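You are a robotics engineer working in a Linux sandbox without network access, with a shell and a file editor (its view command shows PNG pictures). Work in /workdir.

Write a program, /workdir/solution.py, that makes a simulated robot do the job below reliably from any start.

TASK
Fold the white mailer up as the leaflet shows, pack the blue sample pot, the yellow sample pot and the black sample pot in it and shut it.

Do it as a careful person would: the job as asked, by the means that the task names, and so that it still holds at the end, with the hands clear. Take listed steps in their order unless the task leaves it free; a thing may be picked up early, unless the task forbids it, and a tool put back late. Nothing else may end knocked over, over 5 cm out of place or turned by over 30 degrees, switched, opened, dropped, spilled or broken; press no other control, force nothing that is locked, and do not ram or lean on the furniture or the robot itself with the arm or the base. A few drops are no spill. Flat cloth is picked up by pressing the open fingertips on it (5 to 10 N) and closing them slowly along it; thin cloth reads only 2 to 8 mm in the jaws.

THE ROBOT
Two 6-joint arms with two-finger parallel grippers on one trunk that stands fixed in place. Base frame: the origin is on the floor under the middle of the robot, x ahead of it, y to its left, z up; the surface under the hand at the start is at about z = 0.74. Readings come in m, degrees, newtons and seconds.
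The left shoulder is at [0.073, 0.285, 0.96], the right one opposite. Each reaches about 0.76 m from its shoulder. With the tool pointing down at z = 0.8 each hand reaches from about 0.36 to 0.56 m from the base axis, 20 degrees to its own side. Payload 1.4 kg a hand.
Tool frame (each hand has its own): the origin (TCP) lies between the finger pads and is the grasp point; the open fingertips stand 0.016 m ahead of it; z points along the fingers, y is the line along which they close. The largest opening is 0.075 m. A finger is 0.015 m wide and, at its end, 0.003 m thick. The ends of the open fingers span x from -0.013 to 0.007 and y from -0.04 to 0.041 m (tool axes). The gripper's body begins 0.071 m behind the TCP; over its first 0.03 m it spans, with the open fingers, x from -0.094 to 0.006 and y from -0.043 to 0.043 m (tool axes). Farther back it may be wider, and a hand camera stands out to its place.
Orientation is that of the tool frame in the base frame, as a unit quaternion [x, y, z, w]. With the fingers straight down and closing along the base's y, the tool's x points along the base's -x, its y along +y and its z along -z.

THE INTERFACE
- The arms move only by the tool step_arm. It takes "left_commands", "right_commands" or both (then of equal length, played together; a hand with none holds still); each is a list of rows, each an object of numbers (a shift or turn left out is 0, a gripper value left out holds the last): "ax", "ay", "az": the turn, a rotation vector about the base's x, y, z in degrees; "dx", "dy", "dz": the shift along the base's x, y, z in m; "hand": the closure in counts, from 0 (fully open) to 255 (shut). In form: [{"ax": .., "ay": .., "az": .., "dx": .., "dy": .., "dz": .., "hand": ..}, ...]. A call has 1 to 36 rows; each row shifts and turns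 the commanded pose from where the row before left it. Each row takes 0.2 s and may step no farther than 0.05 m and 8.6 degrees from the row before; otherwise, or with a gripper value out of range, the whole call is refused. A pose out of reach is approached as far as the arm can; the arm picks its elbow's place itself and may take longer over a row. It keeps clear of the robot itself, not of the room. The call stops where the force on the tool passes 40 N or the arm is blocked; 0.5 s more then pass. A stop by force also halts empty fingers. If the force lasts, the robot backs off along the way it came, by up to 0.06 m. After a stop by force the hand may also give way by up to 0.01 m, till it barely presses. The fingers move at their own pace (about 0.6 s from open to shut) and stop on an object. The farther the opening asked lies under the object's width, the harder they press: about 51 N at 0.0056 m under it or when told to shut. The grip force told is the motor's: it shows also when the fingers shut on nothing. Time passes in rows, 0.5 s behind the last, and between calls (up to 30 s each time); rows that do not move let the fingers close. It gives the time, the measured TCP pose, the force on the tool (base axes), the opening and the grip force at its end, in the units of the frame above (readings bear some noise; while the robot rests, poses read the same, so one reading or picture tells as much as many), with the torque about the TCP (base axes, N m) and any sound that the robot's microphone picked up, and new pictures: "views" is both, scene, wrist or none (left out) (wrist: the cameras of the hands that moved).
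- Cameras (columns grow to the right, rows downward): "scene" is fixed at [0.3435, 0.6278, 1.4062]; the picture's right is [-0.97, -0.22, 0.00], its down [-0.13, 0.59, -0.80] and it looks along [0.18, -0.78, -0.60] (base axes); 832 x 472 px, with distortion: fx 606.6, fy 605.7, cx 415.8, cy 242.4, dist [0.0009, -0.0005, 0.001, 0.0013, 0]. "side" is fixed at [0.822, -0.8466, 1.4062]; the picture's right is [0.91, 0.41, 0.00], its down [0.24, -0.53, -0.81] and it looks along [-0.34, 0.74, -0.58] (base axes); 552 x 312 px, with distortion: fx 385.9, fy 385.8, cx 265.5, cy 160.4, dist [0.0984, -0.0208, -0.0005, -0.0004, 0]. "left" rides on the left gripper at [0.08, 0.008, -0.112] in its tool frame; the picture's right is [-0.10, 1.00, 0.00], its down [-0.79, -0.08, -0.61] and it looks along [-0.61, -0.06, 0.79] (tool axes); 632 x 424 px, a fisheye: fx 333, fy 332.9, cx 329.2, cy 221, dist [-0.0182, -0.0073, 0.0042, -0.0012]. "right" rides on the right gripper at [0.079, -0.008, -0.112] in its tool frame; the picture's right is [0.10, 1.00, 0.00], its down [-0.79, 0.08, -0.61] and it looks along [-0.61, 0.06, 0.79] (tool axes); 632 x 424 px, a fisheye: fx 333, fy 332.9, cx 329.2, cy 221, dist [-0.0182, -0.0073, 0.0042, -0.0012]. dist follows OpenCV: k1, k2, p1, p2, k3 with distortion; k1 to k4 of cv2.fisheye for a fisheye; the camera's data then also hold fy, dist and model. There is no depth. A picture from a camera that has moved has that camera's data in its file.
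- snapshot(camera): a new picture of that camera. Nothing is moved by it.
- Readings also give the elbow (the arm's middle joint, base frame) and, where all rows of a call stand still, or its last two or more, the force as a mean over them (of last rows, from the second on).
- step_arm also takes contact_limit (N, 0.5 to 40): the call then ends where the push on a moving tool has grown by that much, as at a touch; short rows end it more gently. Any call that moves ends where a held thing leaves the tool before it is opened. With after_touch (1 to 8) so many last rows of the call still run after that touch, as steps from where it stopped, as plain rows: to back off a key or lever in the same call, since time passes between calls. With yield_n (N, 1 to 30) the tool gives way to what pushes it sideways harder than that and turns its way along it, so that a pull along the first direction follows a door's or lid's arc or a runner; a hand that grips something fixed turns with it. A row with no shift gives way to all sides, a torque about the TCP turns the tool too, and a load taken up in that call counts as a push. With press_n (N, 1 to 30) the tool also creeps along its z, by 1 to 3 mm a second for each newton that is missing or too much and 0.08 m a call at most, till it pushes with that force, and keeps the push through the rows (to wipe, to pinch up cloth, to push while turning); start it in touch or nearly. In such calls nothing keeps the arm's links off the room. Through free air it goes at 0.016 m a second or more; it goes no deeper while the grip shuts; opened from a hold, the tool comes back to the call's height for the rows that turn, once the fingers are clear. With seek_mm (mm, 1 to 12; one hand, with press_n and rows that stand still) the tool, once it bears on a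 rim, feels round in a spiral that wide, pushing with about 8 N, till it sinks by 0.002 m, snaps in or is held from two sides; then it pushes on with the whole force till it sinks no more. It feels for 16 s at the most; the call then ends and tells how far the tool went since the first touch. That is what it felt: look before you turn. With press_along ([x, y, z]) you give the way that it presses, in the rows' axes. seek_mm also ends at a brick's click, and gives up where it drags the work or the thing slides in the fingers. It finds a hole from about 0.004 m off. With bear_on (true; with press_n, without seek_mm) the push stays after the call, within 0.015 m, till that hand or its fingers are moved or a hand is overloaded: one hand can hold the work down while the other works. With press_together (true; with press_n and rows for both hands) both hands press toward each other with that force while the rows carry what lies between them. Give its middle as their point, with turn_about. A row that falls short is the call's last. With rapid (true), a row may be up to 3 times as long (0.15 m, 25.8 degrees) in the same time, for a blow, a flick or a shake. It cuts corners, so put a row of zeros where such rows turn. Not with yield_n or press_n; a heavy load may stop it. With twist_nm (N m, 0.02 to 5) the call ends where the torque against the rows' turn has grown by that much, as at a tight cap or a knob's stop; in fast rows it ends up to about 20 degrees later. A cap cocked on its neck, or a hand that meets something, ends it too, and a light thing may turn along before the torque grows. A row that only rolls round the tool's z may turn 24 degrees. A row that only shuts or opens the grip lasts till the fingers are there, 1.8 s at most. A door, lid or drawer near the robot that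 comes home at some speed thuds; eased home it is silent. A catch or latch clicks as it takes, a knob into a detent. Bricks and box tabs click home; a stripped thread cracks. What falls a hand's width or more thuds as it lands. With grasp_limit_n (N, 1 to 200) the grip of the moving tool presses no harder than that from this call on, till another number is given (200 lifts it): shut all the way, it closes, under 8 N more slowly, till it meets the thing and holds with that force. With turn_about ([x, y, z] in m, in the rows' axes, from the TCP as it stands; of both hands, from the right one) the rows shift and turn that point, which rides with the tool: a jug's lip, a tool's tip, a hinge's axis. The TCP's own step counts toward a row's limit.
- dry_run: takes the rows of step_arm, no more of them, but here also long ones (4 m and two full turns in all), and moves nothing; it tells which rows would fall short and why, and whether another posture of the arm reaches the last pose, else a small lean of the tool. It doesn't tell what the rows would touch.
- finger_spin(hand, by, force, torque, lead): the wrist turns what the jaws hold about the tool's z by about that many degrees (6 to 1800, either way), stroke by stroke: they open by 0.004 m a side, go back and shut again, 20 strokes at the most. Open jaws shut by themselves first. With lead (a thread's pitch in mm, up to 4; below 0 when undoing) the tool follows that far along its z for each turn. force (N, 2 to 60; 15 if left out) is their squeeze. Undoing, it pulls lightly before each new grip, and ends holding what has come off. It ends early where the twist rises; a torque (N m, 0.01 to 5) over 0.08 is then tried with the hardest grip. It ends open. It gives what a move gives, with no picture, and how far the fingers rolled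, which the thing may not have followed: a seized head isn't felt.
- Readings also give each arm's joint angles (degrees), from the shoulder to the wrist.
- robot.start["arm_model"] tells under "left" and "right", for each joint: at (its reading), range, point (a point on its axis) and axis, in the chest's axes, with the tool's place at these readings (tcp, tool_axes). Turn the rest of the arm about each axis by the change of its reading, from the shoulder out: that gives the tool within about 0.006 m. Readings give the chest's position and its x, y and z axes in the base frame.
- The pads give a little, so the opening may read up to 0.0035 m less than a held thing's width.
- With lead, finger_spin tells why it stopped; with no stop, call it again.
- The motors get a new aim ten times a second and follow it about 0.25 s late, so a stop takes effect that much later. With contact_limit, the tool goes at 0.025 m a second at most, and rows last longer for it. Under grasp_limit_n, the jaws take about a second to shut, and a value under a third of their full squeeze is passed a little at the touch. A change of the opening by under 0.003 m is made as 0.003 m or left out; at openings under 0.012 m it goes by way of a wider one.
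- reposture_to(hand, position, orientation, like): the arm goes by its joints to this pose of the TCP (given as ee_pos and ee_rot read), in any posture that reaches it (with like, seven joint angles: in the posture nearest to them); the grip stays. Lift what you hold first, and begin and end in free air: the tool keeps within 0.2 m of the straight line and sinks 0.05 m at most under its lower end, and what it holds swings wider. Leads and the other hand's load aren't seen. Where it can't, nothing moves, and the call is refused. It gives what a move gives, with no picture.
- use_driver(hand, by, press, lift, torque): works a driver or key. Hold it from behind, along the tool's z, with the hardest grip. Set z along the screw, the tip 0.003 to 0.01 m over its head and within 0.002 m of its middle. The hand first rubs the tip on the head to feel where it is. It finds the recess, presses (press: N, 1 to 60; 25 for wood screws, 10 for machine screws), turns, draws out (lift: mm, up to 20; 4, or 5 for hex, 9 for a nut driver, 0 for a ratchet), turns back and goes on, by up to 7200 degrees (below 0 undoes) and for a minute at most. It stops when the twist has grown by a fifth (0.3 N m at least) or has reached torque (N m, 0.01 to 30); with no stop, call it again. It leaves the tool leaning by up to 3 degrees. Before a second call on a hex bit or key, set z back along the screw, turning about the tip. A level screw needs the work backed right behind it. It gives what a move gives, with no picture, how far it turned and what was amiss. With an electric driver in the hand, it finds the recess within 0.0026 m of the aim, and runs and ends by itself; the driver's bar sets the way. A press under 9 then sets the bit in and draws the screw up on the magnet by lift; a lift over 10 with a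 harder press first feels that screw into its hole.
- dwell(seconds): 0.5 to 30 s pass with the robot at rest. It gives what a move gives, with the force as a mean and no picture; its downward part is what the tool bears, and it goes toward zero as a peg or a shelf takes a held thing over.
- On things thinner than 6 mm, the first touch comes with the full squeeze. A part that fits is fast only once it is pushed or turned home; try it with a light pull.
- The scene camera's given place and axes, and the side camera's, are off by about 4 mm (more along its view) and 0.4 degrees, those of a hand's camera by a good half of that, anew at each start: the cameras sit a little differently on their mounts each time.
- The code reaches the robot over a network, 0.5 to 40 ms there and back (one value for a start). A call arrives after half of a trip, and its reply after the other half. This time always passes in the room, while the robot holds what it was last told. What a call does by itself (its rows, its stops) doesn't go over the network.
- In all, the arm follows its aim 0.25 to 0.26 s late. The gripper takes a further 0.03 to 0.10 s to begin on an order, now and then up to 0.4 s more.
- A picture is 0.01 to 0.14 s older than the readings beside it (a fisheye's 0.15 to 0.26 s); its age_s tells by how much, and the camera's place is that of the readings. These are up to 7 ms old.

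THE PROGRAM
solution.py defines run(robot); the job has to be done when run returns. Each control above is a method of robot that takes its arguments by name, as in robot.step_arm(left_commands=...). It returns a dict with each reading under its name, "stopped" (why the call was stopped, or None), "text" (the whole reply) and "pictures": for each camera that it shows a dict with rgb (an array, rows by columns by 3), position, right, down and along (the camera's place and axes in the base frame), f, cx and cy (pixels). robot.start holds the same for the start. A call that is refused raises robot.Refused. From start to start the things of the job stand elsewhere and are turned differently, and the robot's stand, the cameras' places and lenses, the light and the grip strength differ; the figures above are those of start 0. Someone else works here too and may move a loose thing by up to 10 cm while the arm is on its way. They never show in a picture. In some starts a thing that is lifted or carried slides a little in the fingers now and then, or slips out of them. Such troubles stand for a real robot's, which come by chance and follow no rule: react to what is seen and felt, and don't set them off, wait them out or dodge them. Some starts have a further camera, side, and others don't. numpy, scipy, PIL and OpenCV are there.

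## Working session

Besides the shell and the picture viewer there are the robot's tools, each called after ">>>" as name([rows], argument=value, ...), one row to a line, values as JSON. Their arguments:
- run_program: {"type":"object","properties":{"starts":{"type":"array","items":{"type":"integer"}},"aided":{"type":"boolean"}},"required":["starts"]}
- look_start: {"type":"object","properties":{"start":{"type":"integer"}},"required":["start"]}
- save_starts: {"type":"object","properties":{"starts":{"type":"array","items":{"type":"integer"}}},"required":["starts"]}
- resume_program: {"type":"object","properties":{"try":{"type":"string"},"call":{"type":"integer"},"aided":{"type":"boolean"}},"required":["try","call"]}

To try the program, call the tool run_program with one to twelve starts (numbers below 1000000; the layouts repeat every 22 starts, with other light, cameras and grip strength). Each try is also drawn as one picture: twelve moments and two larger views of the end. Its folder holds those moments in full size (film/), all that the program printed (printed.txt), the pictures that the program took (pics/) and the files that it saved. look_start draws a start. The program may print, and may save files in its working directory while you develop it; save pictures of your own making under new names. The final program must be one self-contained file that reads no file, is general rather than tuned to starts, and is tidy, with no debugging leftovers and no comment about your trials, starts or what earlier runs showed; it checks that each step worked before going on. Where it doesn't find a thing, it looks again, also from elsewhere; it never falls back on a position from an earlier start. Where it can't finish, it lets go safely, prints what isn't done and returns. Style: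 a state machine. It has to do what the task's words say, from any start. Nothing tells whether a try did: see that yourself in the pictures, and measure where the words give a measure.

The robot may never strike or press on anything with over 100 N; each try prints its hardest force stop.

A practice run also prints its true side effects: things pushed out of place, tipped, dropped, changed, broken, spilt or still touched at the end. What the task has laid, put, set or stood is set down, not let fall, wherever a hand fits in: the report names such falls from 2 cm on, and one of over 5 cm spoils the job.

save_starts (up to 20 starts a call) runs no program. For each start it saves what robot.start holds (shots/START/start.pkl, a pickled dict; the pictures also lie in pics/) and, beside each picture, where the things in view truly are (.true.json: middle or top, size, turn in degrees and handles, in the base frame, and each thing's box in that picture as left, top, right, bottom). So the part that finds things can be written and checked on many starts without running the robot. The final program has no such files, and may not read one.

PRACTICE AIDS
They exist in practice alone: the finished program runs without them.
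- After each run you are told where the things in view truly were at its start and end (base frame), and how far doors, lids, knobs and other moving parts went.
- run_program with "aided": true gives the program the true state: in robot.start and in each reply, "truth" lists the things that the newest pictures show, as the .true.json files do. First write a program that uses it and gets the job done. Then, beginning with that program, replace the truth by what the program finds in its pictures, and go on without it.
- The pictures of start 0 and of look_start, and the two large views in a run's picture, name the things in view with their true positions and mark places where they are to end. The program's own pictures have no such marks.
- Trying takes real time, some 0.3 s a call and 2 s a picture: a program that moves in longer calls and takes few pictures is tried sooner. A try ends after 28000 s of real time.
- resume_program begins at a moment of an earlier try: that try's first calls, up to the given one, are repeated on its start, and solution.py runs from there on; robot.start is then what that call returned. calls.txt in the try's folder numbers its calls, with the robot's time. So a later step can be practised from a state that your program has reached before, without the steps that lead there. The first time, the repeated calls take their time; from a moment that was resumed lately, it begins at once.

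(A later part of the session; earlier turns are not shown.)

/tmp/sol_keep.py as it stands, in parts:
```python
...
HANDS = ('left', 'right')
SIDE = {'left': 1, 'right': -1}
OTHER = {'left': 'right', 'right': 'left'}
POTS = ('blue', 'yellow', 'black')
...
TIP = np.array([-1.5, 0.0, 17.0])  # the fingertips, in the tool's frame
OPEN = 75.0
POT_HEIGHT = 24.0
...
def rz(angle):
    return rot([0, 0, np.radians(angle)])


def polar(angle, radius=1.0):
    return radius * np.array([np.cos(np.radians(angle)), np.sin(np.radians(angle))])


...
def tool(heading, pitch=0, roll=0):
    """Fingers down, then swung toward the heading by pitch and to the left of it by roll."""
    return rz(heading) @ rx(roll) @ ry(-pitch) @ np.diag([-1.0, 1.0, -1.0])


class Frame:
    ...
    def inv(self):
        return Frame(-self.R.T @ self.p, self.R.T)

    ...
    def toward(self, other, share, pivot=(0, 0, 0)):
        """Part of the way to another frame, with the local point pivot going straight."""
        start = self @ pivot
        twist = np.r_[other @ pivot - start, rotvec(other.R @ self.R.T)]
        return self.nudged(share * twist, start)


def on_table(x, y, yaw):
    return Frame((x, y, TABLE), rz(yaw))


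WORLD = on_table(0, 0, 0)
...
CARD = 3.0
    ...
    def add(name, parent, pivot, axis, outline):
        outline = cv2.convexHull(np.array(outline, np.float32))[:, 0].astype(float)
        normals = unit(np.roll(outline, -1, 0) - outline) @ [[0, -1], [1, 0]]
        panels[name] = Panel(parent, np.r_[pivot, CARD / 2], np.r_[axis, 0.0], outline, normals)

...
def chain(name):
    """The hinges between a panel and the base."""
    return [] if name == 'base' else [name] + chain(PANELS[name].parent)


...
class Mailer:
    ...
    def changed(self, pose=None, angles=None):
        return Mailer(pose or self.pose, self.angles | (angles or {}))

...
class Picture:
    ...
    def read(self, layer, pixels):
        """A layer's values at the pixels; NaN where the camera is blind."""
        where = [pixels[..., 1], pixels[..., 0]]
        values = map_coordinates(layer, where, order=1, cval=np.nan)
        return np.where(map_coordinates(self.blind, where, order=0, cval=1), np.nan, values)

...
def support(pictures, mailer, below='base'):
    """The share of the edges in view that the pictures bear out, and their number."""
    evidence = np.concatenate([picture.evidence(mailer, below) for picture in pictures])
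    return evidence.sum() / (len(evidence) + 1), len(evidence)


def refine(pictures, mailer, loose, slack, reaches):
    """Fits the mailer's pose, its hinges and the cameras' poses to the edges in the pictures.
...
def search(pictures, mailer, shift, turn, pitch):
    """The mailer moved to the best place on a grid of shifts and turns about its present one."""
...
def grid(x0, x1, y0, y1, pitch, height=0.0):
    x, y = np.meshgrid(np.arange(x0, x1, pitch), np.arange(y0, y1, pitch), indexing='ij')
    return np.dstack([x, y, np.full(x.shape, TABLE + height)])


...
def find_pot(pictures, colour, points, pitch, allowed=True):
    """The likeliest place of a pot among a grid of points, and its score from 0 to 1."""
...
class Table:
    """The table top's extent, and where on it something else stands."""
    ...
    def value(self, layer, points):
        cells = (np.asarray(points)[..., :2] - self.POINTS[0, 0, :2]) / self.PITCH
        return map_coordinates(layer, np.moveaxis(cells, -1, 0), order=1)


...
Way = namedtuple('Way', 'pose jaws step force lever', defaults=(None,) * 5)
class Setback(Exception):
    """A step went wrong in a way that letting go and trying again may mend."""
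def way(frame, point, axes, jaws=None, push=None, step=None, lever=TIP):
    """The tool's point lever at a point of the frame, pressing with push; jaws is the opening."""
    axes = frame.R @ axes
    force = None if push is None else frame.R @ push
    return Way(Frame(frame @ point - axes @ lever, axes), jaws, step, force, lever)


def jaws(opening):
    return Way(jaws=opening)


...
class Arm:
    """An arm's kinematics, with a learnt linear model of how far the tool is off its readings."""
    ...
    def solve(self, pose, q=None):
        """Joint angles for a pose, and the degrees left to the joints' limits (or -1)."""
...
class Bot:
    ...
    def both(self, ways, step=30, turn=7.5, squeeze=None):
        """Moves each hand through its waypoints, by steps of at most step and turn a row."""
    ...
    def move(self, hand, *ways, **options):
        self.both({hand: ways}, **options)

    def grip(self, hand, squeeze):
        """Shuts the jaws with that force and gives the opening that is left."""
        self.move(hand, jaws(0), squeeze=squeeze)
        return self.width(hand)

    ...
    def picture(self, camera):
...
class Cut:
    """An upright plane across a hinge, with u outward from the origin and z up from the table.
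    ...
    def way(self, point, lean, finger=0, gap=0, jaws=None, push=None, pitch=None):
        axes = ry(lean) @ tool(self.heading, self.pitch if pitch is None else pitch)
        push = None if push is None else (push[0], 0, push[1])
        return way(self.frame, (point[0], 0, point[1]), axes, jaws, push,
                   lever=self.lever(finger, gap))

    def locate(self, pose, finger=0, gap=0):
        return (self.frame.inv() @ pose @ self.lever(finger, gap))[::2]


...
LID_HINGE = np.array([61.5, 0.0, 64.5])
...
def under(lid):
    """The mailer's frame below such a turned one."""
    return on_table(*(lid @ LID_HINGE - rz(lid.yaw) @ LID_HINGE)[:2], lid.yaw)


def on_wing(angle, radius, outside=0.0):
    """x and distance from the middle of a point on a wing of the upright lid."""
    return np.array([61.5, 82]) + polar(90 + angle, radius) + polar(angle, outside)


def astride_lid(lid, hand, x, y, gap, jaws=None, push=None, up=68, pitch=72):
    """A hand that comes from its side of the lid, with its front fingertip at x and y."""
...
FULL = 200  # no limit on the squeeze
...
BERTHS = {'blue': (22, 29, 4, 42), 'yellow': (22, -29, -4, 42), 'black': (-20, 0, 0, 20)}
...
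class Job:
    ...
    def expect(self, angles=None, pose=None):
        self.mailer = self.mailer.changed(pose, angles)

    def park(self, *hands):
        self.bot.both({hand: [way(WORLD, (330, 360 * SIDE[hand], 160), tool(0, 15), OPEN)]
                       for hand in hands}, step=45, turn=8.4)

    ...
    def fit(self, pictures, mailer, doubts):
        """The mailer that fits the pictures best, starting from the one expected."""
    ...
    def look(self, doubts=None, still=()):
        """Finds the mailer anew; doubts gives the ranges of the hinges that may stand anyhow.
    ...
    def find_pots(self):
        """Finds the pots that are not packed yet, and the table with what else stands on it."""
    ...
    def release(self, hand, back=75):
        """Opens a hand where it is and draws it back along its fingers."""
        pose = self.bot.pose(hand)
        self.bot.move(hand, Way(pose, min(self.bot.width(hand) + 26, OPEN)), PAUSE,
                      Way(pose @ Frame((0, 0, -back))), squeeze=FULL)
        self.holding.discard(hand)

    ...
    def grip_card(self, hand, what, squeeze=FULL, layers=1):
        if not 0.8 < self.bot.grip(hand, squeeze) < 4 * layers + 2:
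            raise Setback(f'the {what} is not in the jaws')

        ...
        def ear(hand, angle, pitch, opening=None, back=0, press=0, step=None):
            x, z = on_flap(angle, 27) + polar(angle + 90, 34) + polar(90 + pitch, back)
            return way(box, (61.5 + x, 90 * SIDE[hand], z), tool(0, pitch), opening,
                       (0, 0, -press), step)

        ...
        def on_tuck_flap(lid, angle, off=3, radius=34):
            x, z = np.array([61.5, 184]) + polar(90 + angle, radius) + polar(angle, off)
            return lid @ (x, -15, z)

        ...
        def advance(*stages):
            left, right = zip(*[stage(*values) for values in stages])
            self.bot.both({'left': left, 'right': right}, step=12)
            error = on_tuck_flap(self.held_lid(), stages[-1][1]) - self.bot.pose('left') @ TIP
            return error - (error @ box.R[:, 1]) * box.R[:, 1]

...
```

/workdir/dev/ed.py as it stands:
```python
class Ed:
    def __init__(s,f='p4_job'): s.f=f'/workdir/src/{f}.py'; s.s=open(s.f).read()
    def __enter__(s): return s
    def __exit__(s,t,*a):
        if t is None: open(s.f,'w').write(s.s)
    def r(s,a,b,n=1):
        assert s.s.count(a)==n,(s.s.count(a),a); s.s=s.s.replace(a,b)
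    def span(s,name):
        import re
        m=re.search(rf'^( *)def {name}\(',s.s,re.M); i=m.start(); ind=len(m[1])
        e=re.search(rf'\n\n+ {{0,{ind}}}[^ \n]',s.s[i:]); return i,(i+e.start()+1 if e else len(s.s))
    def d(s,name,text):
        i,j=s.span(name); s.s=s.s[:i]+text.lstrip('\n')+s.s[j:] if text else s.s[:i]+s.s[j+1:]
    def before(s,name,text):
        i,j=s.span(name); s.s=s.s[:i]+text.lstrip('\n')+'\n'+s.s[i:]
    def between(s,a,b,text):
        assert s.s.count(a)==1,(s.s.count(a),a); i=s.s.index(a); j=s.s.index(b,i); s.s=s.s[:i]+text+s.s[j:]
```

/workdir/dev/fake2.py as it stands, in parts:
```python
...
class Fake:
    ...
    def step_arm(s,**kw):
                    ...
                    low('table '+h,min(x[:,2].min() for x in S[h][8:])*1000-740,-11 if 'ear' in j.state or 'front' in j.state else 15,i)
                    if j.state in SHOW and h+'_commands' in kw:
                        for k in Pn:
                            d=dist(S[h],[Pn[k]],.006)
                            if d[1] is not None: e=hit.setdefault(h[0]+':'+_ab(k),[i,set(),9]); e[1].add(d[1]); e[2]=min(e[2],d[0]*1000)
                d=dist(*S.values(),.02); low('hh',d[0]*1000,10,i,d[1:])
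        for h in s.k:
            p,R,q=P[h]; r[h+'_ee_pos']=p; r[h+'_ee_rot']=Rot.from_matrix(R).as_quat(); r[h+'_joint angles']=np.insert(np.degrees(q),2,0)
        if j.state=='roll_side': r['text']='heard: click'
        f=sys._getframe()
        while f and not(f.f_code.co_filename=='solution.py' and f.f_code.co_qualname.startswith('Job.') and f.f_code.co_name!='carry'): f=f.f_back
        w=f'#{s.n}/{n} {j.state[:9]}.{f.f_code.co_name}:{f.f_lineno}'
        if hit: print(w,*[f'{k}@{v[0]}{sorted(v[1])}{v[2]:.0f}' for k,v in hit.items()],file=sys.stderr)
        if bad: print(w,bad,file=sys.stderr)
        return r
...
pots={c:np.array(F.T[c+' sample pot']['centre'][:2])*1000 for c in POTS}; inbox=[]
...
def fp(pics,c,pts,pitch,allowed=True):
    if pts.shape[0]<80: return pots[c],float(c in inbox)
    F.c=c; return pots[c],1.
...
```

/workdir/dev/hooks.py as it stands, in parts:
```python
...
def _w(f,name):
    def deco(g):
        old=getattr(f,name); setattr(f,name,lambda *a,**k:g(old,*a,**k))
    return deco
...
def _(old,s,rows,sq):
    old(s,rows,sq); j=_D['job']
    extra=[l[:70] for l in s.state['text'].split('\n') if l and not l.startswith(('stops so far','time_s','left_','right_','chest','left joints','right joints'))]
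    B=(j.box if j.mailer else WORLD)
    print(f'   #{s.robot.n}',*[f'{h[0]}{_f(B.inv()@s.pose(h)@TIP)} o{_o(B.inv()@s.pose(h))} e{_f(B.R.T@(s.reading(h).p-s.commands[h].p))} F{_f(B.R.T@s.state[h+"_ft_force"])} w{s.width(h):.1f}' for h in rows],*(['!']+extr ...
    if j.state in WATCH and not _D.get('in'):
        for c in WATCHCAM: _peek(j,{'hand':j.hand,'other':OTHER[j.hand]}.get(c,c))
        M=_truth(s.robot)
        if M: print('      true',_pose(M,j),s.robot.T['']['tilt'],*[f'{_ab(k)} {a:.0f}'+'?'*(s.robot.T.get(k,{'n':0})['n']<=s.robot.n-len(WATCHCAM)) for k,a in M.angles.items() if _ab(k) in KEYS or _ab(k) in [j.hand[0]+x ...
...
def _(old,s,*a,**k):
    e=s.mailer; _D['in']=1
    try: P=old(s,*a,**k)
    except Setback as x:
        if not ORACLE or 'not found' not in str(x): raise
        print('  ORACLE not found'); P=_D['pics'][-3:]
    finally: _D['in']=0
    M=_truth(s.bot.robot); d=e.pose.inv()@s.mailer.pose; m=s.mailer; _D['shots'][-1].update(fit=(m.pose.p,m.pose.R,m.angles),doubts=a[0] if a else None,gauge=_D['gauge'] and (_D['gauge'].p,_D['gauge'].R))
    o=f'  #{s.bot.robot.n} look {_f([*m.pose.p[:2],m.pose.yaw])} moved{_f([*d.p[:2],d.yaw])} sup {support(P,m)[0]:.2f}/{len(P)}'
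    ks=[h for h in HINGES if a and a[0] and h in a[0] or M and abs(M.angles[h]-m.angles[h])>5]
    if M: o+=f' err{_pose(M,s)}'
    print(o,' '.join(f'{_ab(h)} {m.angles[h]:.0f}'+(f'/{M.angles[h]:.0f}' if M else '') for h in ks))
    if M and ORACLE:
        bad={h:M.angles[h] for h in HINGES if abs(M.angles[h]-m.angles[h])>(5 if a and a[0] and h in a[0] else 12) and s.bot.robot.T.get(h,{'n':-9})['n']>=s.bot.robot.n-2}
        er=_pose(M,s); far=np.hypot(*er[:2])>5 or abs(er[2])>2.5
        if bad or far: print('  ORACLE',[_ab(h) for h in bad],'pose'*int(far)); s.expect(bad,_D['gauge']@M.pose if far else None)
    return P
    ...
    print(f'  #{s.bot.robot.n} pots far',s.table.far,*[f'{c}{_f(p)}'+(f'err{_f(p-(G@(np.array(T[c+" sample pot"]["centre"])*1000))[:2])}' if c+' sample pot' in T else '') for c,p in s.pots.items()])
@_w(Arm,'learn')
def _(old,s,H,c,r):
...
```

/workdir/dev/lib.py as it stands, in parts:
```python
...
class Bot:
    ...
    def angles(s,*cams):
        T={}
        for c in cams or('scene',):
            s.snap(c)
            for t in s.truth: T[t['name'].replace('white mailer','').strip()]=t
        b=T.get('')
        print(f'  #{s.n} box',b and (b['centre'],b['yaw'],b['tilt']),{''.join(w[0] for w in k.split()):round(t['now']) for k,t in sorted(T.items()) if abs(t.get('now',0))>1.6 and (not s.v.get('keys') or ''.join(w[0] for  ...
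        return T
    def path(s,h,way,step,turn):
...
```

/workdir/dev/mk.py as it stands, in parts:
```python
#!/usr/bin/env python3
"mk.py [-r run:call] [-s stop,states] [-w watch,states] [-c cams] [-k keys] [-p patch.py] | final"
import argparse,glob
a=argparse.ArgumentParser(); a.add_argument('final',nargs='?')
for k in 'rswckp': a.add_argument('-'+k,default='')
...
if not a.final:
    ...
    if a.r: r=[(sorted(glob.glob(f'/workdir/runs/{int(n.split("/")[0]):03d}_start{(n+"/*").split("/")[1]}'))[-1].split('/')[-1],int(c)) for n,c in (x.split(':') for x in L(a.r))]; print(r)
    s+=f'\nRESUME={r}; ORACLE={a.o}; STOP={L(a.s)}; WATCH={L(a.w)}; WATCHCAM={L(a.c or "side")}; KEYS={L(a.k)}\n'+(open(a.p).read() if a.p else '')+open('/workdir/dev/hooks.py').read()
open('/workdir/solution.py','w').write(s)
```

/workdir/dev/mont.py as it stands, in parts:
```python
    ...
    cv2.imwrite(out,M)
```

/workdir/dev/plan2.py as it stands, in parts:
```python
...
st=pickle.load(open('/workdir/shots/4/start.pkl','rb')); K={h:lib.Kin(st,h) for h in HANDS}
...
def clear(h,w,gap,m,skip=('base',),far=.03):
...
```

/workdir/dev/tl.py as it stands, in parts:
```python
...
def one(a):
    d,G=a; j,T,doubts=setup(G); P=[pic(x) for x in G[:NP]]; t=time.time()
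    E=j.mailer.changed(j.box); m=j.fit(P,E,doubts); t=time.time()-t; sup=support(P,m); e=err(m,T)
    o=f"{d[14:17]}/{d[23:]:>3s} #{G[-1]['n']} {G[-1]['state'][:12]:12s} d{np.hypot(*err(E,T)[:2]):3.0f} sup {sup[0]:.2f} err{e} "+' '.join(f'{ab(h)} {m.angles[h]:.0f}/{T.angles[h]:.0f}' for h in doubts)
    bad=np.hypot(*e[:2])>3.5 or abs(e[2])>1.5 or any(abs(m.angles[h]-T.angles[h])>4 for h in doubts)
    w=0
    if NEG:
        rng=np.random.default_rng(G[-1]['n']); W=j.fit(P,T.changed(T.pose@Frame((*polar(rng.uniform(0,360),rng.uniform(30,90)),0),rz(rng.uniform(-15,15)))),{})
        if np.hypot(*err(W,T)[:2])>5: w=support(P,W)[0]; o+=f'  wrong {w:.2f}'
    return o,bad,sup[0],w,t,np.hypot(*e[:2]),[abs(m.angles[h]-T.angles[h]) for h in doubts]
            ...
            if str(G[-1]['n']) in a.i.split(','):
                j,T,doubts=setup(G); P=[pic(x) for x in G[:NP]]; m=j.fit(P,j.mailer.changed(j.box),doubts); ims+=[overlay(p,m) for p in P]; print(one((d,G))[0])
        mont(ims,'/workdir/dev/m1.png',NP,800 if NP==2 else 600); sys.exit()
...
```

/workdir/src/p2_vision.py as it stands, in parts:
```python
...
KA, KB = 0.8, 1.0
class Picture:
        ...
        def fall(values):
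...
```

View /workdir/dev/m1.png

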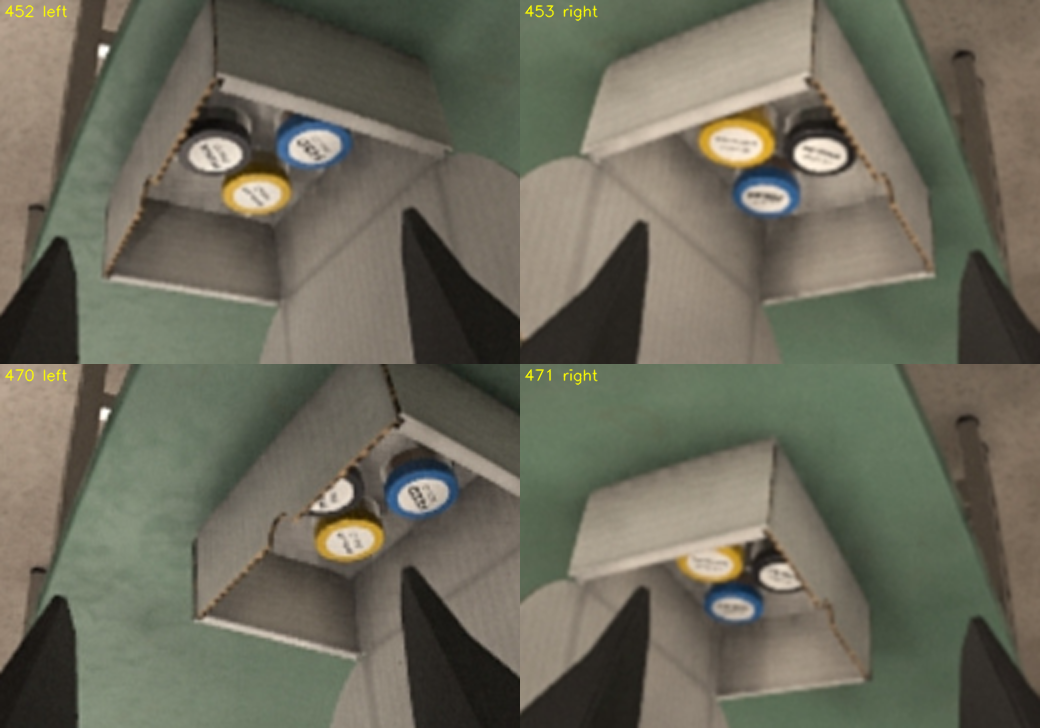

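```bash
cd /workdir; cat > /tmp/e1.py <<'EOF'
import sys; sys.path.insert(0,'/workdir/dev')
from ed import Ed
with Ed('p1_geometry') as e:
    e.r("""            if below not in chain(name) + ['base']:
                continue
""","""            covered = name.endswith('ear') and self.angles[name.split()[0] + ' inner wall'] > 60
            if covered or below not in chain(name) + ['base']:
                continue
""")
with Ed('p2_vision') as e:
    e.r("KA, KB = 0.8, 1.0\n\n\n","")
    e.r("-KA * fall(beyond), KB * (green[:, 4:] - green[:, :-4])","-0.8 * fall(beyond), green[:, 4:] - green[:, :-4]")
with Ed('p3_robot') as e:
    e.r("""        self.scene = None
        self.clicks = 0
""","""        self.adrift = set()  # hands whose commanded pose is unknown, as a row fell short
        self.scene = None
        self.clicks = 0
""")
    e.r("""        self.clicks += sum(line.count('click') for line in heard)
""","""        self.clicks += sum(line.count('click') for line in heard)
        self.adrift |= {hand for hand in rows if hand + ' hand out of reach' in self.state['text']}

    def anchor(self, hand):
        \"\"\"Sets a hand's commanded pose to where it is.\"\"\"
        reading = self.reading(hand)
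        try:
            self.state = self.robot.reposture_to(
                hand=hand, position=list(self.state[hand + '_ee_pos']),
                orientation=list(self.state[hand + '_ee_rot']),
                like=list(self.state[hand + '_joint angles']))
        except self.robot.Refused:
            return
        self.commands[hand] = reading
        self.adrift.discard(hand)
""")
    e.r("""        rows = {hand: self.rows(hand, ways[hand], step, turn) for hand in ways}
""","""        for hand in self.adrift & ways.keys():
            self.anchor(hand)
        rows = {hand: self.rows(hand, ways[hand], step, turn) for hand in ways}
""")
    e.r("""            held, self.commands = self.commands, {hand: self.reading(hand) for hand in HANDS}
""","""            held, self.commands = self.commands, {hand: self.reading(hand) for hand in HANDS}
            self.adrift.clear()
""")
    e.r("""    def wait(self, seconds):""","""    def relax(self, hand):
        \"\"\"Stops a hand pressing.\"\"\"
        self.move(hand, Way(self.pose(hand)))

    def wait(self, seconds):""")
with Ed('p4_job') as e:
    e.r("self.mailer = self.table = self.lid_in_hand = self.carrying = None","self.mailer = self.table = self.carrying = None")
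    e.r("self.pots, self.packed, self.latched = {}, [], []","self.pots, self.lid_in, self.packed, self.latched = {}, {}, [], []")
    e.d('overlook','''
    def overlook(self, x, y, heading, pitch):
        """Pictures of the whole table, with each hand over its side."""
        self.bot.both({hand: [way(WORLD, (x, m * y, 190), tool(m * heading, pitch), OPEN), PAUSE]
                       for hand, m in SIDE.items()}, step=45, turn=8.4)
        return [self.bot.picture(camera) for camera in (*HANDS, 'scene')]
''')
    e.r("""# Places on the flat blank where""","""# For the left hand, mirrored for the right: x, y, heading and pitch.
OVERLOOKS = [(410, 330, 5, 28), (345, 300, 0, 5), (410, 250, -15, 28), (410, 380, 20, 28)]

# Places on the flat blank where""")
    e.r('''        """The mailer that fits the pictures best, starting from the one expected."""''',
        '''        """How well the hands' pictures bear out the mailer that fits best, and that mailer."""''')
    e.r("""        return refine(pictures, mailer, loose, slack, (5, 4, 3, 2, 2))[0]
""","""        mailer = refine(pictures, mailer, loose, slack, (5, 4, 3, 2, 2))[0]
        return support(pictures[:2], mailer)[0], mailer
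""")
    e.between("            mailer = self.fit(pictures, expected, doubts or {})","        raise Setback('the mailer was not found')","""            share, mailer = self.fit(pictures, expected, doubts or {})
            if share < 0.63:
                more = pictures + [self.bot.picture('scene')]
                moved = search(more, expected, 120 + higher, 30 + 2 * higher, 10)
                share, mailer = max((share, mailer), self.fit(more, moved, doubts or {}),
                                    key=lambda fit: fit[0])
            if share > 0.52:
                self.mailer = mailer
                return pictures
""")
    e.between("""        for k in range(3):
            self.overlook(k)""","            found = {colour","""        inside = (abs(self.box.inv() @ points)[..., :2] < [70, 100]).all(-1)
        for pose in OVERLOOKS:
            pictures += self.overlook(*pose)
            table = self.table or Table(pictures, self.mailer, ())
            allowed = (table.value(table.inside, points) > 5) & ~inside
""")
    e.r("""        for k in range(4):
            if k:
                self.overlook(k - 1)
                pictures += [self.bot.picture(camera) for camera in ('scene', *HANDS)]
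""","""        for pose in [None] + OVERLOOKS:
            pictures += self.overlook(*pose) if pose else []
""")
    e.r("        place = self.pots[colour]\n        hand = 'left'","        place = self.pots.pop(colour)\n        hand = 'left'")
    e.r("""        self.bot.move(holder, *[ear(holder, angle, min(angle - 47, 42), press=press)
                                for angle, press in zip(np.linspace(start, 92, 5)[1:],
                                                        (3, 4, 6, 10))], turn=5)
        self.expect({'back wall': 90})
""","""        path, goal = [], on_table(392, 0, 0)
        for share, press in ((0.25, 3), (0.5, 4), (0.75, 6), (1, 10)):
            angle, box = start + (92 - start) * share, self.box.toward(goal, share)
            path.append(ear(holder, angle, min(angle - 47, 42), press=press))
        self.bot.move(holder, *path, turn=5)
        self.expect({'back wall': 90}, goal)
""")
    e.r('''        """Rolls a side flap over the ears and down inside, till its tabs click."""
        hand, m = self.hand, SIDE[self.hand]
        outer, top = hand + ' outer wall', hand + ' wall top'
''','''        """Rolls a side flap over the ears and down inside, and stays astride it."""
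        hand, m = self.hand, SIDE[self.hand]
''')
    e.r("        self.look({outer: (20, 90), top: (0, 90)})\n","        self.look({hand + ' outer wall': (20, 90)})\n        self.bot.clicks = 0\n")
    e.d('latch_side','''
    def latch_side(self):
        """Pinches the double wall and drags it down till both tabs click, then presses it home."""
        hand, m = self.hand, SIDE[self.hand]
        if not self.holding:
            return 'roll_side'
        cut = Cut(self.box, (-24, 93.2 * m), 90 * m, 0, 20)
        for squeeze, press in ((15, 18), (24, 20), (40, 22)):
            self.bot.grip(hand, squeeze)
            u, z = cut.locate(self.bot.pose(hand))
            self.bot.move(hand, cut.way((u, z - 8), 0, push=(0, -press)), step=4)
            self.bot.move(hand, cut.way((u, cut.locate(self.bot.pose(hand))[1] + 4), 0))
            if self.bot.clicks >= 2:
                break
            self.bot.move(hand, jaws(14), PAUSE, cut.way((u, 28), 0), squeeze=FULL)
        self.bot.move(hand, jaws(26), PAUSE, cut.way((u, 90), 0), squeeze=FULL)
        self.bot.move(hand, cut.way((u - 2, 85), 0, jaws=0), PAUSE, cut.way((u - 2, 72), 0))
        top = (u - 2, 66)
        self.bot.move(hand, cut.way(top, 0), cut.way(top, 0, push=(0, -14)), step=5)
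        self.bot.move(hand, cut.way(top, 0), cut.way((u, 110), 0))
        if self.bot.clicks < 2:
            raise Setback('the tabs did not click home')
        self.expect({hand + name: 90 for name in (' outer wall', ' front ear', ' back ear')}
                    | {hand + ' wall top': 85, hand + ' inner wall': 95,
                       'front wall': 90, 'back wall': 90})
        self.latched.append(hand)
        self.park(hand)
        self.release(OTHER[hand])
        self.hand = OTHER[hand]
        return 'roll_side' if len(self.latched) < 2 else 'pack_pots'
''')
    e.between("        points = box @ (grid(-50, 50","        x, y, heading, pitch = BERTHS","""        points = grid(-90, 90, -115, 115, 1.5, POT_HEIGHT + CARD) - WORLD.p
        inside = (abs(points[..., :2]) < [45, 70]).all(-1)
        self.packed = [colour for colour in POTS
                       if find_pot(pictures, colour, box @ points, 1.5, inside)[1] > 0.12]
        if len(self.packed) == len(POTS):
            return 'fold_wings'
        colour = next(colour for colour in POTS if colour not in self.packed)
        if colour not in self.pots:
            self.find_pots()
        self.park(*HANDS)
""")
    e.d('fold_wing','''
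    def held_lid(self, hand):
        return self.bot.pose(hand) @ self.lid_in[hand]

    def grip_lid(self, hand):
        self.grip_card(hand, 'lid', layers=3)
        lid = self.held_lid(OTHER[hand]) if OTHER[hand] in self.holding else self.lid
        self.lid_in[hand] = self.bot.pose(hand).inv() @ lid
        self.holding.add(hand)
        self.bot.relax(hand)

    def fold_wing(self, hand):
        """Bends a wing in by its faces, then pinches it flat on the lid and keeps hold of both."""
        m, hinge, lid = SIDE[hand], hand + ' wing', self.held_lid(OTHER[hand])

        def at(angle, radius=32, opening=None, step=None):
            x, y = on_wing(angle, radius)
            height = LID_HINGE[2] + 66 + (radius - 32) / np.tan(np.radians(66))
            return way(lid, (x, m * y, height), tool(m * (angle - 90), 66), opening, step=step)

        def pinch(angle, gap, force=0):
            return astride_lid(lid, hand, *on_wing(angle, 38, CARD / 2), gap, gap,
                               polar(angle, -force))

        if self.angle(hinge) < 40:
            start = max(self.angle(hinge), 0)
            self.bot.move(hand, at(start, 100, 28), at(start, step=20))
            self.grip_card(hand, 'wing', 20)
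            self.bot.move(hand, *[at(angle) for angle in np.linspace(start, 108, 9)[1:]], turn=6)
            self.bot.move(hand, at(91), at(73), at(56), jaws(24), PAUSE, at(56, 90), squeeze=FULL)
            lid = self.held_lid(OTHER[hand])
        self.bot.move(hand, astride_lid(lid, hand, 35, 165, 64, 64),
                      astride_lid(lid, hand, 32, 120, 64))
        self.bot.move(hand, pinch(56, 64), pinch(72, 64, 0.5), pinch(90, 62, 1.5),
                      pinch(108, 56, 2), pinch(125, 44, 2), step=8)
        self.bot.move(hand, pinch(140, 28, 1), pinch(152, 20), pinch(162, 14), PAUSE, step=6)
        self.bot.move(hand, pinch(176, 4)._replace(jaws=0), PAUSE, step=6, squeeze=10)
        self.grip_lid(hand)
        self.expect({hinge: 172})
''')
    e.d('leave_lid','''
    def leave_lid(self, hand, gap):
        lid, x = self.held_lid(hand), 63 + (gap - 15) / 2 - gap
        y = abs((lid.inv() @ self.bot.pose(hand) @ TIP)[1])
        self.bot.move(hand, astride_lid(lid, hand, x, y, gap, gap), PAUSE,
                      astride_lid(lid, hand, x, 110, gap)._replace(step=15),
                      astride_lid(lid, hand, x, 150, gap, up=85, pitch=55), squeeze=FULL)
        self.holding.discard(hand)
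''')
    e.r("""    def held_lid(self):
        return self.bot.pose('right') @ self.lid_in_hand

""","")
    e.between("        self.grip_card('right', 'lid', 30)","        return 'tuck_in'","""        self.grip_lid('right')
        self.fold_wing('left')
        self.leave_lid('right', 26)
        self.fold_wing('right')
        lid = self.held_lid('left')
        self.bot.move('right', jaws(14), PAUSE, astride_lid(lid, 'right', 51, 63, 14, up=66),
                      PAUSE, step=8, squeeze=FULL)
        self.grip_lid('right')
        self.leave_lid('left', 26)
        self.expect({'left wing': 103}, under(self.held_lid('right')))
        self.look()
        self.lid_in['right'] = self.bot.pose('right').inv() @ self.lid
""")
    e.r("        box, bias = on_table(440, 50, 12), np.zeros(3)\n        grip = self.lid_in_hand.inv()","        if not self.holding:\n            return 'fold_wings'\n        box, bias = on_table(440, 50, 12), np.zeros(3)\n        grip = self.lid_in['right'].inv()")
    e.r("""            error = on_tuck_flap(self.held_lid(), stages[-1][1]) - self.bot.pose('left') @ TIP
            return error - (error @ box.R[:, 1]) * box.R[:, 1]
""","""            error = (on_tuck_flap(self.held_lid('right'), stages[-1][1])
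                     - self.bot.pose('left') @ TIP)
            bias[:] += error - (error @ box.R[:, 1]) * box.R[:, 1]
            if np.linalg.norm(bias) > 45:
                raise Setback('the tuck flap does not bend')
""")
    e.r("bias += advance(","advance(",3)
    e.r("under(self.held_lid()))","under(self.held_lid('right')))")
    e.r("        self.leave_lid('right', self.held_lid(), 15)\n","        self.leave_lid('right', 15)\n")
    e.r("self.expect({'lid': 90, 'tuck flap': 90})","self.expect({'lid': 90, 'tuck flap': 90, 'left wing': 100, 'right wing': 100})")
EOF
python3 /tmp/e1.py; python3 - <<'EOF'
import re
s=open('/workdir/dev/hooks.py').read()
s=s.replace("extra=[l[:70] for l","extra=[l[:(260 if 'reach' in l else 70)].replace('out of reach, approached as far as the arm can','SHORT') for l")
s=s.replace("sup {support(P,m)[0]:.2f}/{len(P)}'","sup {support(P,m)[0]:.2f}'")
s=s.replace("@_w(Arm,'learn')","""@_w(Bot,'anchor')
def _(old,s,h):
    old(s,h); print(f'  #{s.robot.n} anchor',h,'refused'*(h in s.adrift))
@_w(Arm,'learn')""")
open('/workdir/dev/hooks.py','w').write(s)
s=open('/workdir/dev/fake2.py').read()
s=s.replace("if j.state=='roll_side': r['text']","if j.state=='latch_side': r['text']").replace("if pts.shape[0]<80","if pts.shape[0]<125")
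open('/workdir/dev/fake2.py','w').write(s)
s=open('/workdir/dev/tl.py').read()
s=s.replace("m=j.fit(P,E,doubts)","m=j.fit(P,E,doubts)[1]").replace("rz(rng.uniform(-15,15)))),{})","rz(rng.uniform(-15,15)))),{})[1]").replace("j.mailer.changed(j.box),doubts);","j.mailer.changed(j.box),doubts)[1];")
open('/workdir/dev/tl.py','w').write(s)
EOF
python3 dev/mk.py; python3 dev/fake2.py 4 2>&1 | cut -c1-200 | tail -30; tail -3 /tmp/fake/log.txt; python3 dev/tl.py 81/4 81/6 -n | tail
```

```text
#410/2 fold_wing.fold_wing:1221 {'reach left': (-4, 1, array([ 14.,  41., 152., -88.,  42., -70.]), array([0.4, 0.1, 0.8]))}
#411/1 fold_wing.grip_card:1016 {'reach left': (-4, 0, array([ 14.,  41., 152., -88.,  42., -70.]), array([0.4, 0.1, 0.8]))}
#412/1 fold_wing.grip_lid:1194 {'reach left': (-4, 0, array([ 14.,  41., 152., -88.,  42., -70.]), array([0.4, 0.1, 0.8]))}
#414/5 fold_wing.fold_wing:1216 {'reach right': (0, 2, array([   2.,   39.,  118.,   -9.,   11., -118.]), array([ 0.5, -0.1,  0.8]))}
#423/10 fold_wing.leave_lid:1228 {'reach left': (-12, 2, array([ 12.,  41., 154., -88.,  40., -71.]), array([0.4, 0.1, 0.8]))}
#444/27 fold_wing.fold_wings:1571 {'reach right': (-33, 19, array([   0.,   36.,  121.,    2.,   10., -118.]), array([ 0.5, -0.1,  0.9]))}
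#448/10 fold_wing.fold_wing:1218 {'reach left': (-28, 9, array([ 11.,  42., 154., -88.,  39., -71.]), array([0.4, 0.1, 0.8]))}
#449/5 fold_wing.fold_wing:1220 {'reach left': (-28, 0, array([ 12.,  42., 154., -88.,  40., -71.]), array([0.4, 0.1, 0.8]))}
#450/2 fold_wing.fold_wing:1221 {'reach left': (-4, 1, array([ 14.,  41., 152., -88.,  42., -70.]), array([0.4, 0.1, 0.8]))}
#451/1 fold_wing.grip_card:1016 {'reach left': (-4, 0, array([ 14.,  41., 152., -88.,  42., -70.]), array([0.4, 0.1, 0.8]))}
#452/1 fold_wing.grip_lid:1194 {'reach left': (-4, 0, array([ 14.,  41., 152., -88.,  42., -70.]), array([0.4, 0.1, 0.8]))}
#454/5 fold_wing.fold_wing:1216 {'reach right': (0, 2, array([   2.,   39.,  118.,   -9.,   11., -118.]), array([ 0.5, -0.1,  0.8]))}
#463/10 fold_wing.leave_lid:1228 {'reach left': (-12, 2, array([ 12.,  41., 154., -88.,  40., -71.]), array([0.4, 0.1, 0.8]))}
#484/27 fold_wing.fold_wings:1571 {'reach right': (-33, 19, array([   0.,   36.,  121.,    2.,   10., -118.]), array([ 0.5, -0.1,  0.9]))}
#488/10 fold_wing.fold_wing:1218 {'reach left': (-28, 9, array([ 11.,  42., 154., -88.,  39., -71.]), array([0.4, 0.1, 0.8]))}
#489/5 fold_wing.fold_wing:1220 {'reach left': (-28, 0, array([ 12.,  42., 154., -88.,  40., -71.]), array([0.4, 0.1, 0.8]))}
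#490/2 fold_wing.fold_wing:1221 {'reach left': (-4, 1, array([ 14.,  41., 152., -88.,  42., -70.]), array([0.4, 0.1, 0.8]))}
#491/1 fold_wing.grip_card:1016 {'reach left': (-4, 0, array([ 14.,  41., 152., -88.,  42., -70.]), array([0.4, 0.1, 0.8]))}
#492/1 fold_wing.grip_lid:1194 {'reach left': (-4, 0, array([ 14.,  41., 152., -88.,  42., -70.]), array([0.4, 0.1, 0.8]))}
#494/5 fold_wing.fold_wing:1216 {'reach right': (0, 2, array([   2.,   39.,  118.,   -9.,   11., -118.]), array([ 0.5, -0.1,  0.8]))}
#503/10 fold_wing.leave_lid:1228 {'reach left': (-12, 2, array([ 12.,  41., 154., -88.,  40., -71.]), array([0.4, 0.1, 0.8]))}
#524/27 fold_wing.fold_wings:1571 {'reach right': (-33, 19, array([   0.,   36.,  121.,    2.,   10., -118.]), array([ 0.5, -0.1,  0.9]))}
#528/10 fold_wing.fold_wing:1218 {'reach left': (-28, 9, array([ 11.,  42., 154., -88.,  39., -71.]), array([0.4, 0.1, 0.8]))}
#529/5 fold_wing.fold_wing:1220 {'reach left': (-28, 0, array([ 12.,  42., 154., -88.,  40., -71.]), array([0.4, 0.1, 0.8]))}
#530/2 fold_wing.fold_wing:1221 {'reach left': (-4, 1, array([ 14.,  41., 152., -88.,  42., -70.]), array([0.4, 0.1, 0.8]))}
#531/1 fold_wing.grip_card:1016 {'reach left': (-4, 0, array([ 14.,  41., 152., -88.,  42., -70.]), array([0.4, 0.1, 0.8]))}
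#532/1 fold_wing.grip_lid:1194 {'reach left': (-4, 0, array([ 14.,  41., 152., -88.,  42., -70.]), array([0.4, 0.1, 0.8]))}
#534/5 fold_wing.fold_wing:1216 {'reach right': (0, 2, array([   2.,   39.,  118.,   -9.,   11., -118.]), array([ 0.5, -0.1,  0.8]))}
#543/10 fold_wing.leave_lid:1228 {'reach left': (-12, 2, array([ 12.,  41., 154., -88.,  40., -71.]), array([0.4, 0.1, 0.8]))}
   #552 r(-193 -378 160) o(-12 15 -0.0) e(0 -0 0) F(0 0 0) w75.0 #552 t=885 real=31 end 
   #551 r(-12 -120 138) o(90 72 -58.0) e(0 -0 0) F(0 0 0) w28.2
   #552 r(-193 -378 160) o(-12 15 -0.0) e(0 -0 0) F(0 0 0) w75.0
#552 t=885 real=31 end
081/  4 #109 turn_blank   d 40 sup 0.15 err[36.5 -8.2 17.2]   wrong 0.07 BAD
081/  4 #302 roll_side    d  7 sup 0.75 err[ 0.4 -0.7  0. ] low 36/36 lwt 33/19  wrong 0.17 BAD
081/  4 #472 pack_pots    d 66 sup 0.12 err[45.  43.4 -4.7]   wrong 0.29 BAD
081/  4 #498 pack_pots    d 58 sup 0.30 err[38.2 -1.3  0.1]   wrong 0.18 BAD
081/  4 #561 fold_wings   d  6 sup 0.79 err[-0.5  4.3  0.1]   wrong 0.28 BAD
081/  4 #595 check        d105 sup 0.35 err[ -1.  -95.7   0.1] l 34/41  wrong 0.15 BAD
081/  6 #334 roll_side    d  4 sup 0.74 err[ 0.   2.1 -0.5] row 45/44 rwt 44/17  wrong 0.27 BAD
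57 bad 7 minsup [11.9 15.4 30.1 34.7] maxwrong [35.7 38.5 39.  44. ] t 0.26 med err 1.26 ang 0.41
```

```bash
cd /workdir; cat > /tmp/r.py <<'EOF'
exec(open('/workdir/dev/plan2.py').read())
print(st['arm_model']['left']['range'])
A={h:Arm(st,h) for h in HANDS}
def mg(h,w):
    q,m=A[h].solve(w.pose); return round(m)
for X in (390,410,430,450,470,490,510):
  for yaw in (0,):
    lid=on_table(X,0,yaw); o=[]
    for h,m in SIDE.items():
        def at(angle, radius=32):
            x, y = on_wing(angle, radius); height = LID_HINGE[2] + 66 + (radius - 32) / np.tan(np.radians(66))
            return way(lid, (x, m * y, height), tool(m * (angle - 90), 66))
        W=[astride_lid(lid,h,46,175,30,up=90),astride_lid(lid,h,46,64,30),at(0,100),at(0),at(50),at(108),at(56,90),astride_lid(lid,h,35,165,64),astride_lid(lid,h,32,120,64),astride_lid(lid,h,20,80,60),astride_lid(lid,h,55,44,4),astride_lid(lid,h,40,150,26,up=85,pitch=55)]
        o.append([mg(h,w) for w in W])
    print(X,yaw,o[0])
EOF
python3 /tmp/r.py
```

```text
[[-148.0, 173.0], [-88.0, 118.0], [0.0, 0.0], [2.0, 175.0], [-88.0, 88.0], [2.0, 178.0], [-118.0, 118.0]]
390 0 [11, 19, 17, 23, 25, 29, 14, 16, 16, 18, 21, 33]
410 0 [12, 19, 17, 22, 29, 31, 18, 16, 16, 18, 20, 33]
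430 0 [13, 18, 17, 22, 34, 32, 22, 16, 16, 18, 20, 33]
450 0 [12, 18, 14, 22, 38, 34, 26, 16, 16, 18, 20, 29]
470 0 [8, 18, 10, 22, 43, 35, 30, 15, 16, 17, 19, 25]
490 0 [2, 18, 3, 22, 48, 37, 35, 9, 16, 17, 19, 21]
510 0 [-1, 18, -1, 22, 53, 38, 39, -1, 16, 17, 19, 14]
```

```bash
cd /workdir; python3 dev/mk.py -s tuck_in; python3 dev/fake2.py 4 2>&1 | cut -c1-200 | tail -30; grep -A40 '== fold_wings' /tmp/fake/log.txt | cut -c1-120
```

```text
#386 t=607 real=20 == tuck_in left #386 t=607 real=20 end 
#351 t=546 real=19 == fold_wings left
   #352 l(-85 147 190) o(-60 28 -0.0) e(0 0 -0) F(-0 0 -0) w75.0 r(-85 -147 190) o(60 28 -0.0) e(-0 -0 0) F(0 0 0) w75.0
  #354 look (392 0 -0) moved(0 0 -0) sup 1.00 l 0 lW 0 rW 0
   #355 l(-62 360 160) o(0 15 0.0) e(0 0 -0) F(-0 0 -0) w75.0 r(-62 -360 160) o(0 15 -0.0) e(-0 -0 0) F(0 0 0) w75.0
   #356 r(61 -64 133) o(90 72 0.0) e(-0 -0 0) F(0 0 0) w30.0
   #357 r(61 -64 133) o(90 72 0.0) e(-0 -0 0) F(0 0 0) w2.0
   #358 r(61 -64 133) o(90 72 0.0) e(-0 -0 0) F(0 0 0) w2.0
   #359 l(62 114 131) o(-90 66 -0.0) e(0 0 -0) F(-0 0 -0) w28.2
   #360 l(62 114 131) o(-90 66 -0.0) e(0 0 -0) F(-0 0 -0) w2.0
   #361 l(31 72 131) o(18 66 -0.0) e(0 0 -0) F(-0 0 -0) w2.0
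   #362 l(-13 132 156) o(-34 66 -0.0) e(0 0 -0) F(-0 0 -0) w24.1
   #363 l(64 120 133) o(-90 72 -0.0) e(0 0 -0) F(-0 0 -0) w64.1
   #364 l(56 59 136) o(-90 72 1.8) e(0 0 -0) F(-0 0 -0) w44.1
   #365 l(55 46 133) o(-90 72 -0.0) e(0 0 -0) F(-0 0 -0) w14.1
   #366 l(59 44 133) o(-90 72 -0.0) e(0 0 -0) F(-0 0 -0) w2.0
   #367 l(59 44 133) o(-90 72 -0.0) e(0 0 -0) F(-0 0 -0) w2.0
   #368 l(59 44 133) o(-90 72 -0.0) e(0 0 -0) F(-0 0 -0) w2.0
   #369 r(55 -150 150) o(90 55 -0.0) e(-0 -0 0) F(0 0 0) w26.2
   #370 r(62 -114 131) o(90 66 0.0) e(-0 -0 0) F(0 0 0) w28.2
   #371 r(62 -114 131) o(90 66 0.0) e(-0 -0 0) F(0 0 0) w2.0
   #372 r(31 -72 131) o(-18 66 -0.0) e(-0 -0 0) F(0 0 0) w2.0
   #373 r(-13 -132 156) o(34 66 0.0) e(-0 -0 0) F(0 0 0) w24.1
   #374 r(64 -120 133) o(90 72 0.0) e(-0 0 0) F(0 0 0) w64.1
   #375 r(56 -59 136) o(90 72 -1.8) e(-0 0 0) F(0 0 0) w44.1
   #376 r(55 -46 133) o(90 72 0.0) e(-0 -0 0) F(0 0 0) w14.1
   #377 r(59 -44 133) o(90 72 0.0) e(-0 -0 0) F(0 0 0) w2.0
   #378 r(59 -44 133) o(90 72 0.0) e(-0 -0 0) F(0 0 0) w2.0
   #379 r(59 -44 133) o(90 72 0.0) e(-0 -0 0) F(0 0 0) w2.0
   #380 r(58 -63 131) o(90 72 0.0) e(-0 -0 0) F(0 0 0) w14.1
   #381 r(58 -63 131) o(90 72 0.0) e(-0 -0 0) F(0 0 0) w2.0
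   #382 r(58 -63 131) o(90 72 0.0) e(-0 -0 0) F(0 0 0) w2.0
   #383 l(56 150 150) o(-90 55 -0.0) e(0 0 -0) F(-0 0 -0) w26.2
   #384 l(-85 147 190) o(-60 28 -0.0) e(0 0 -0) F(-0 0 -0) w75.0
  #386 look (392 -0 0) moved(0 0 -0) sup 1.00 
#386 t=607 real=20 == tuck_in left
#386 t=607 real=20 end
```

```bash
cd /workdir; python3 dev/mk.py -o -w tuck_in,shut_lid -c scene -k l,tf,lW,rW
```

```text
(no output)
```

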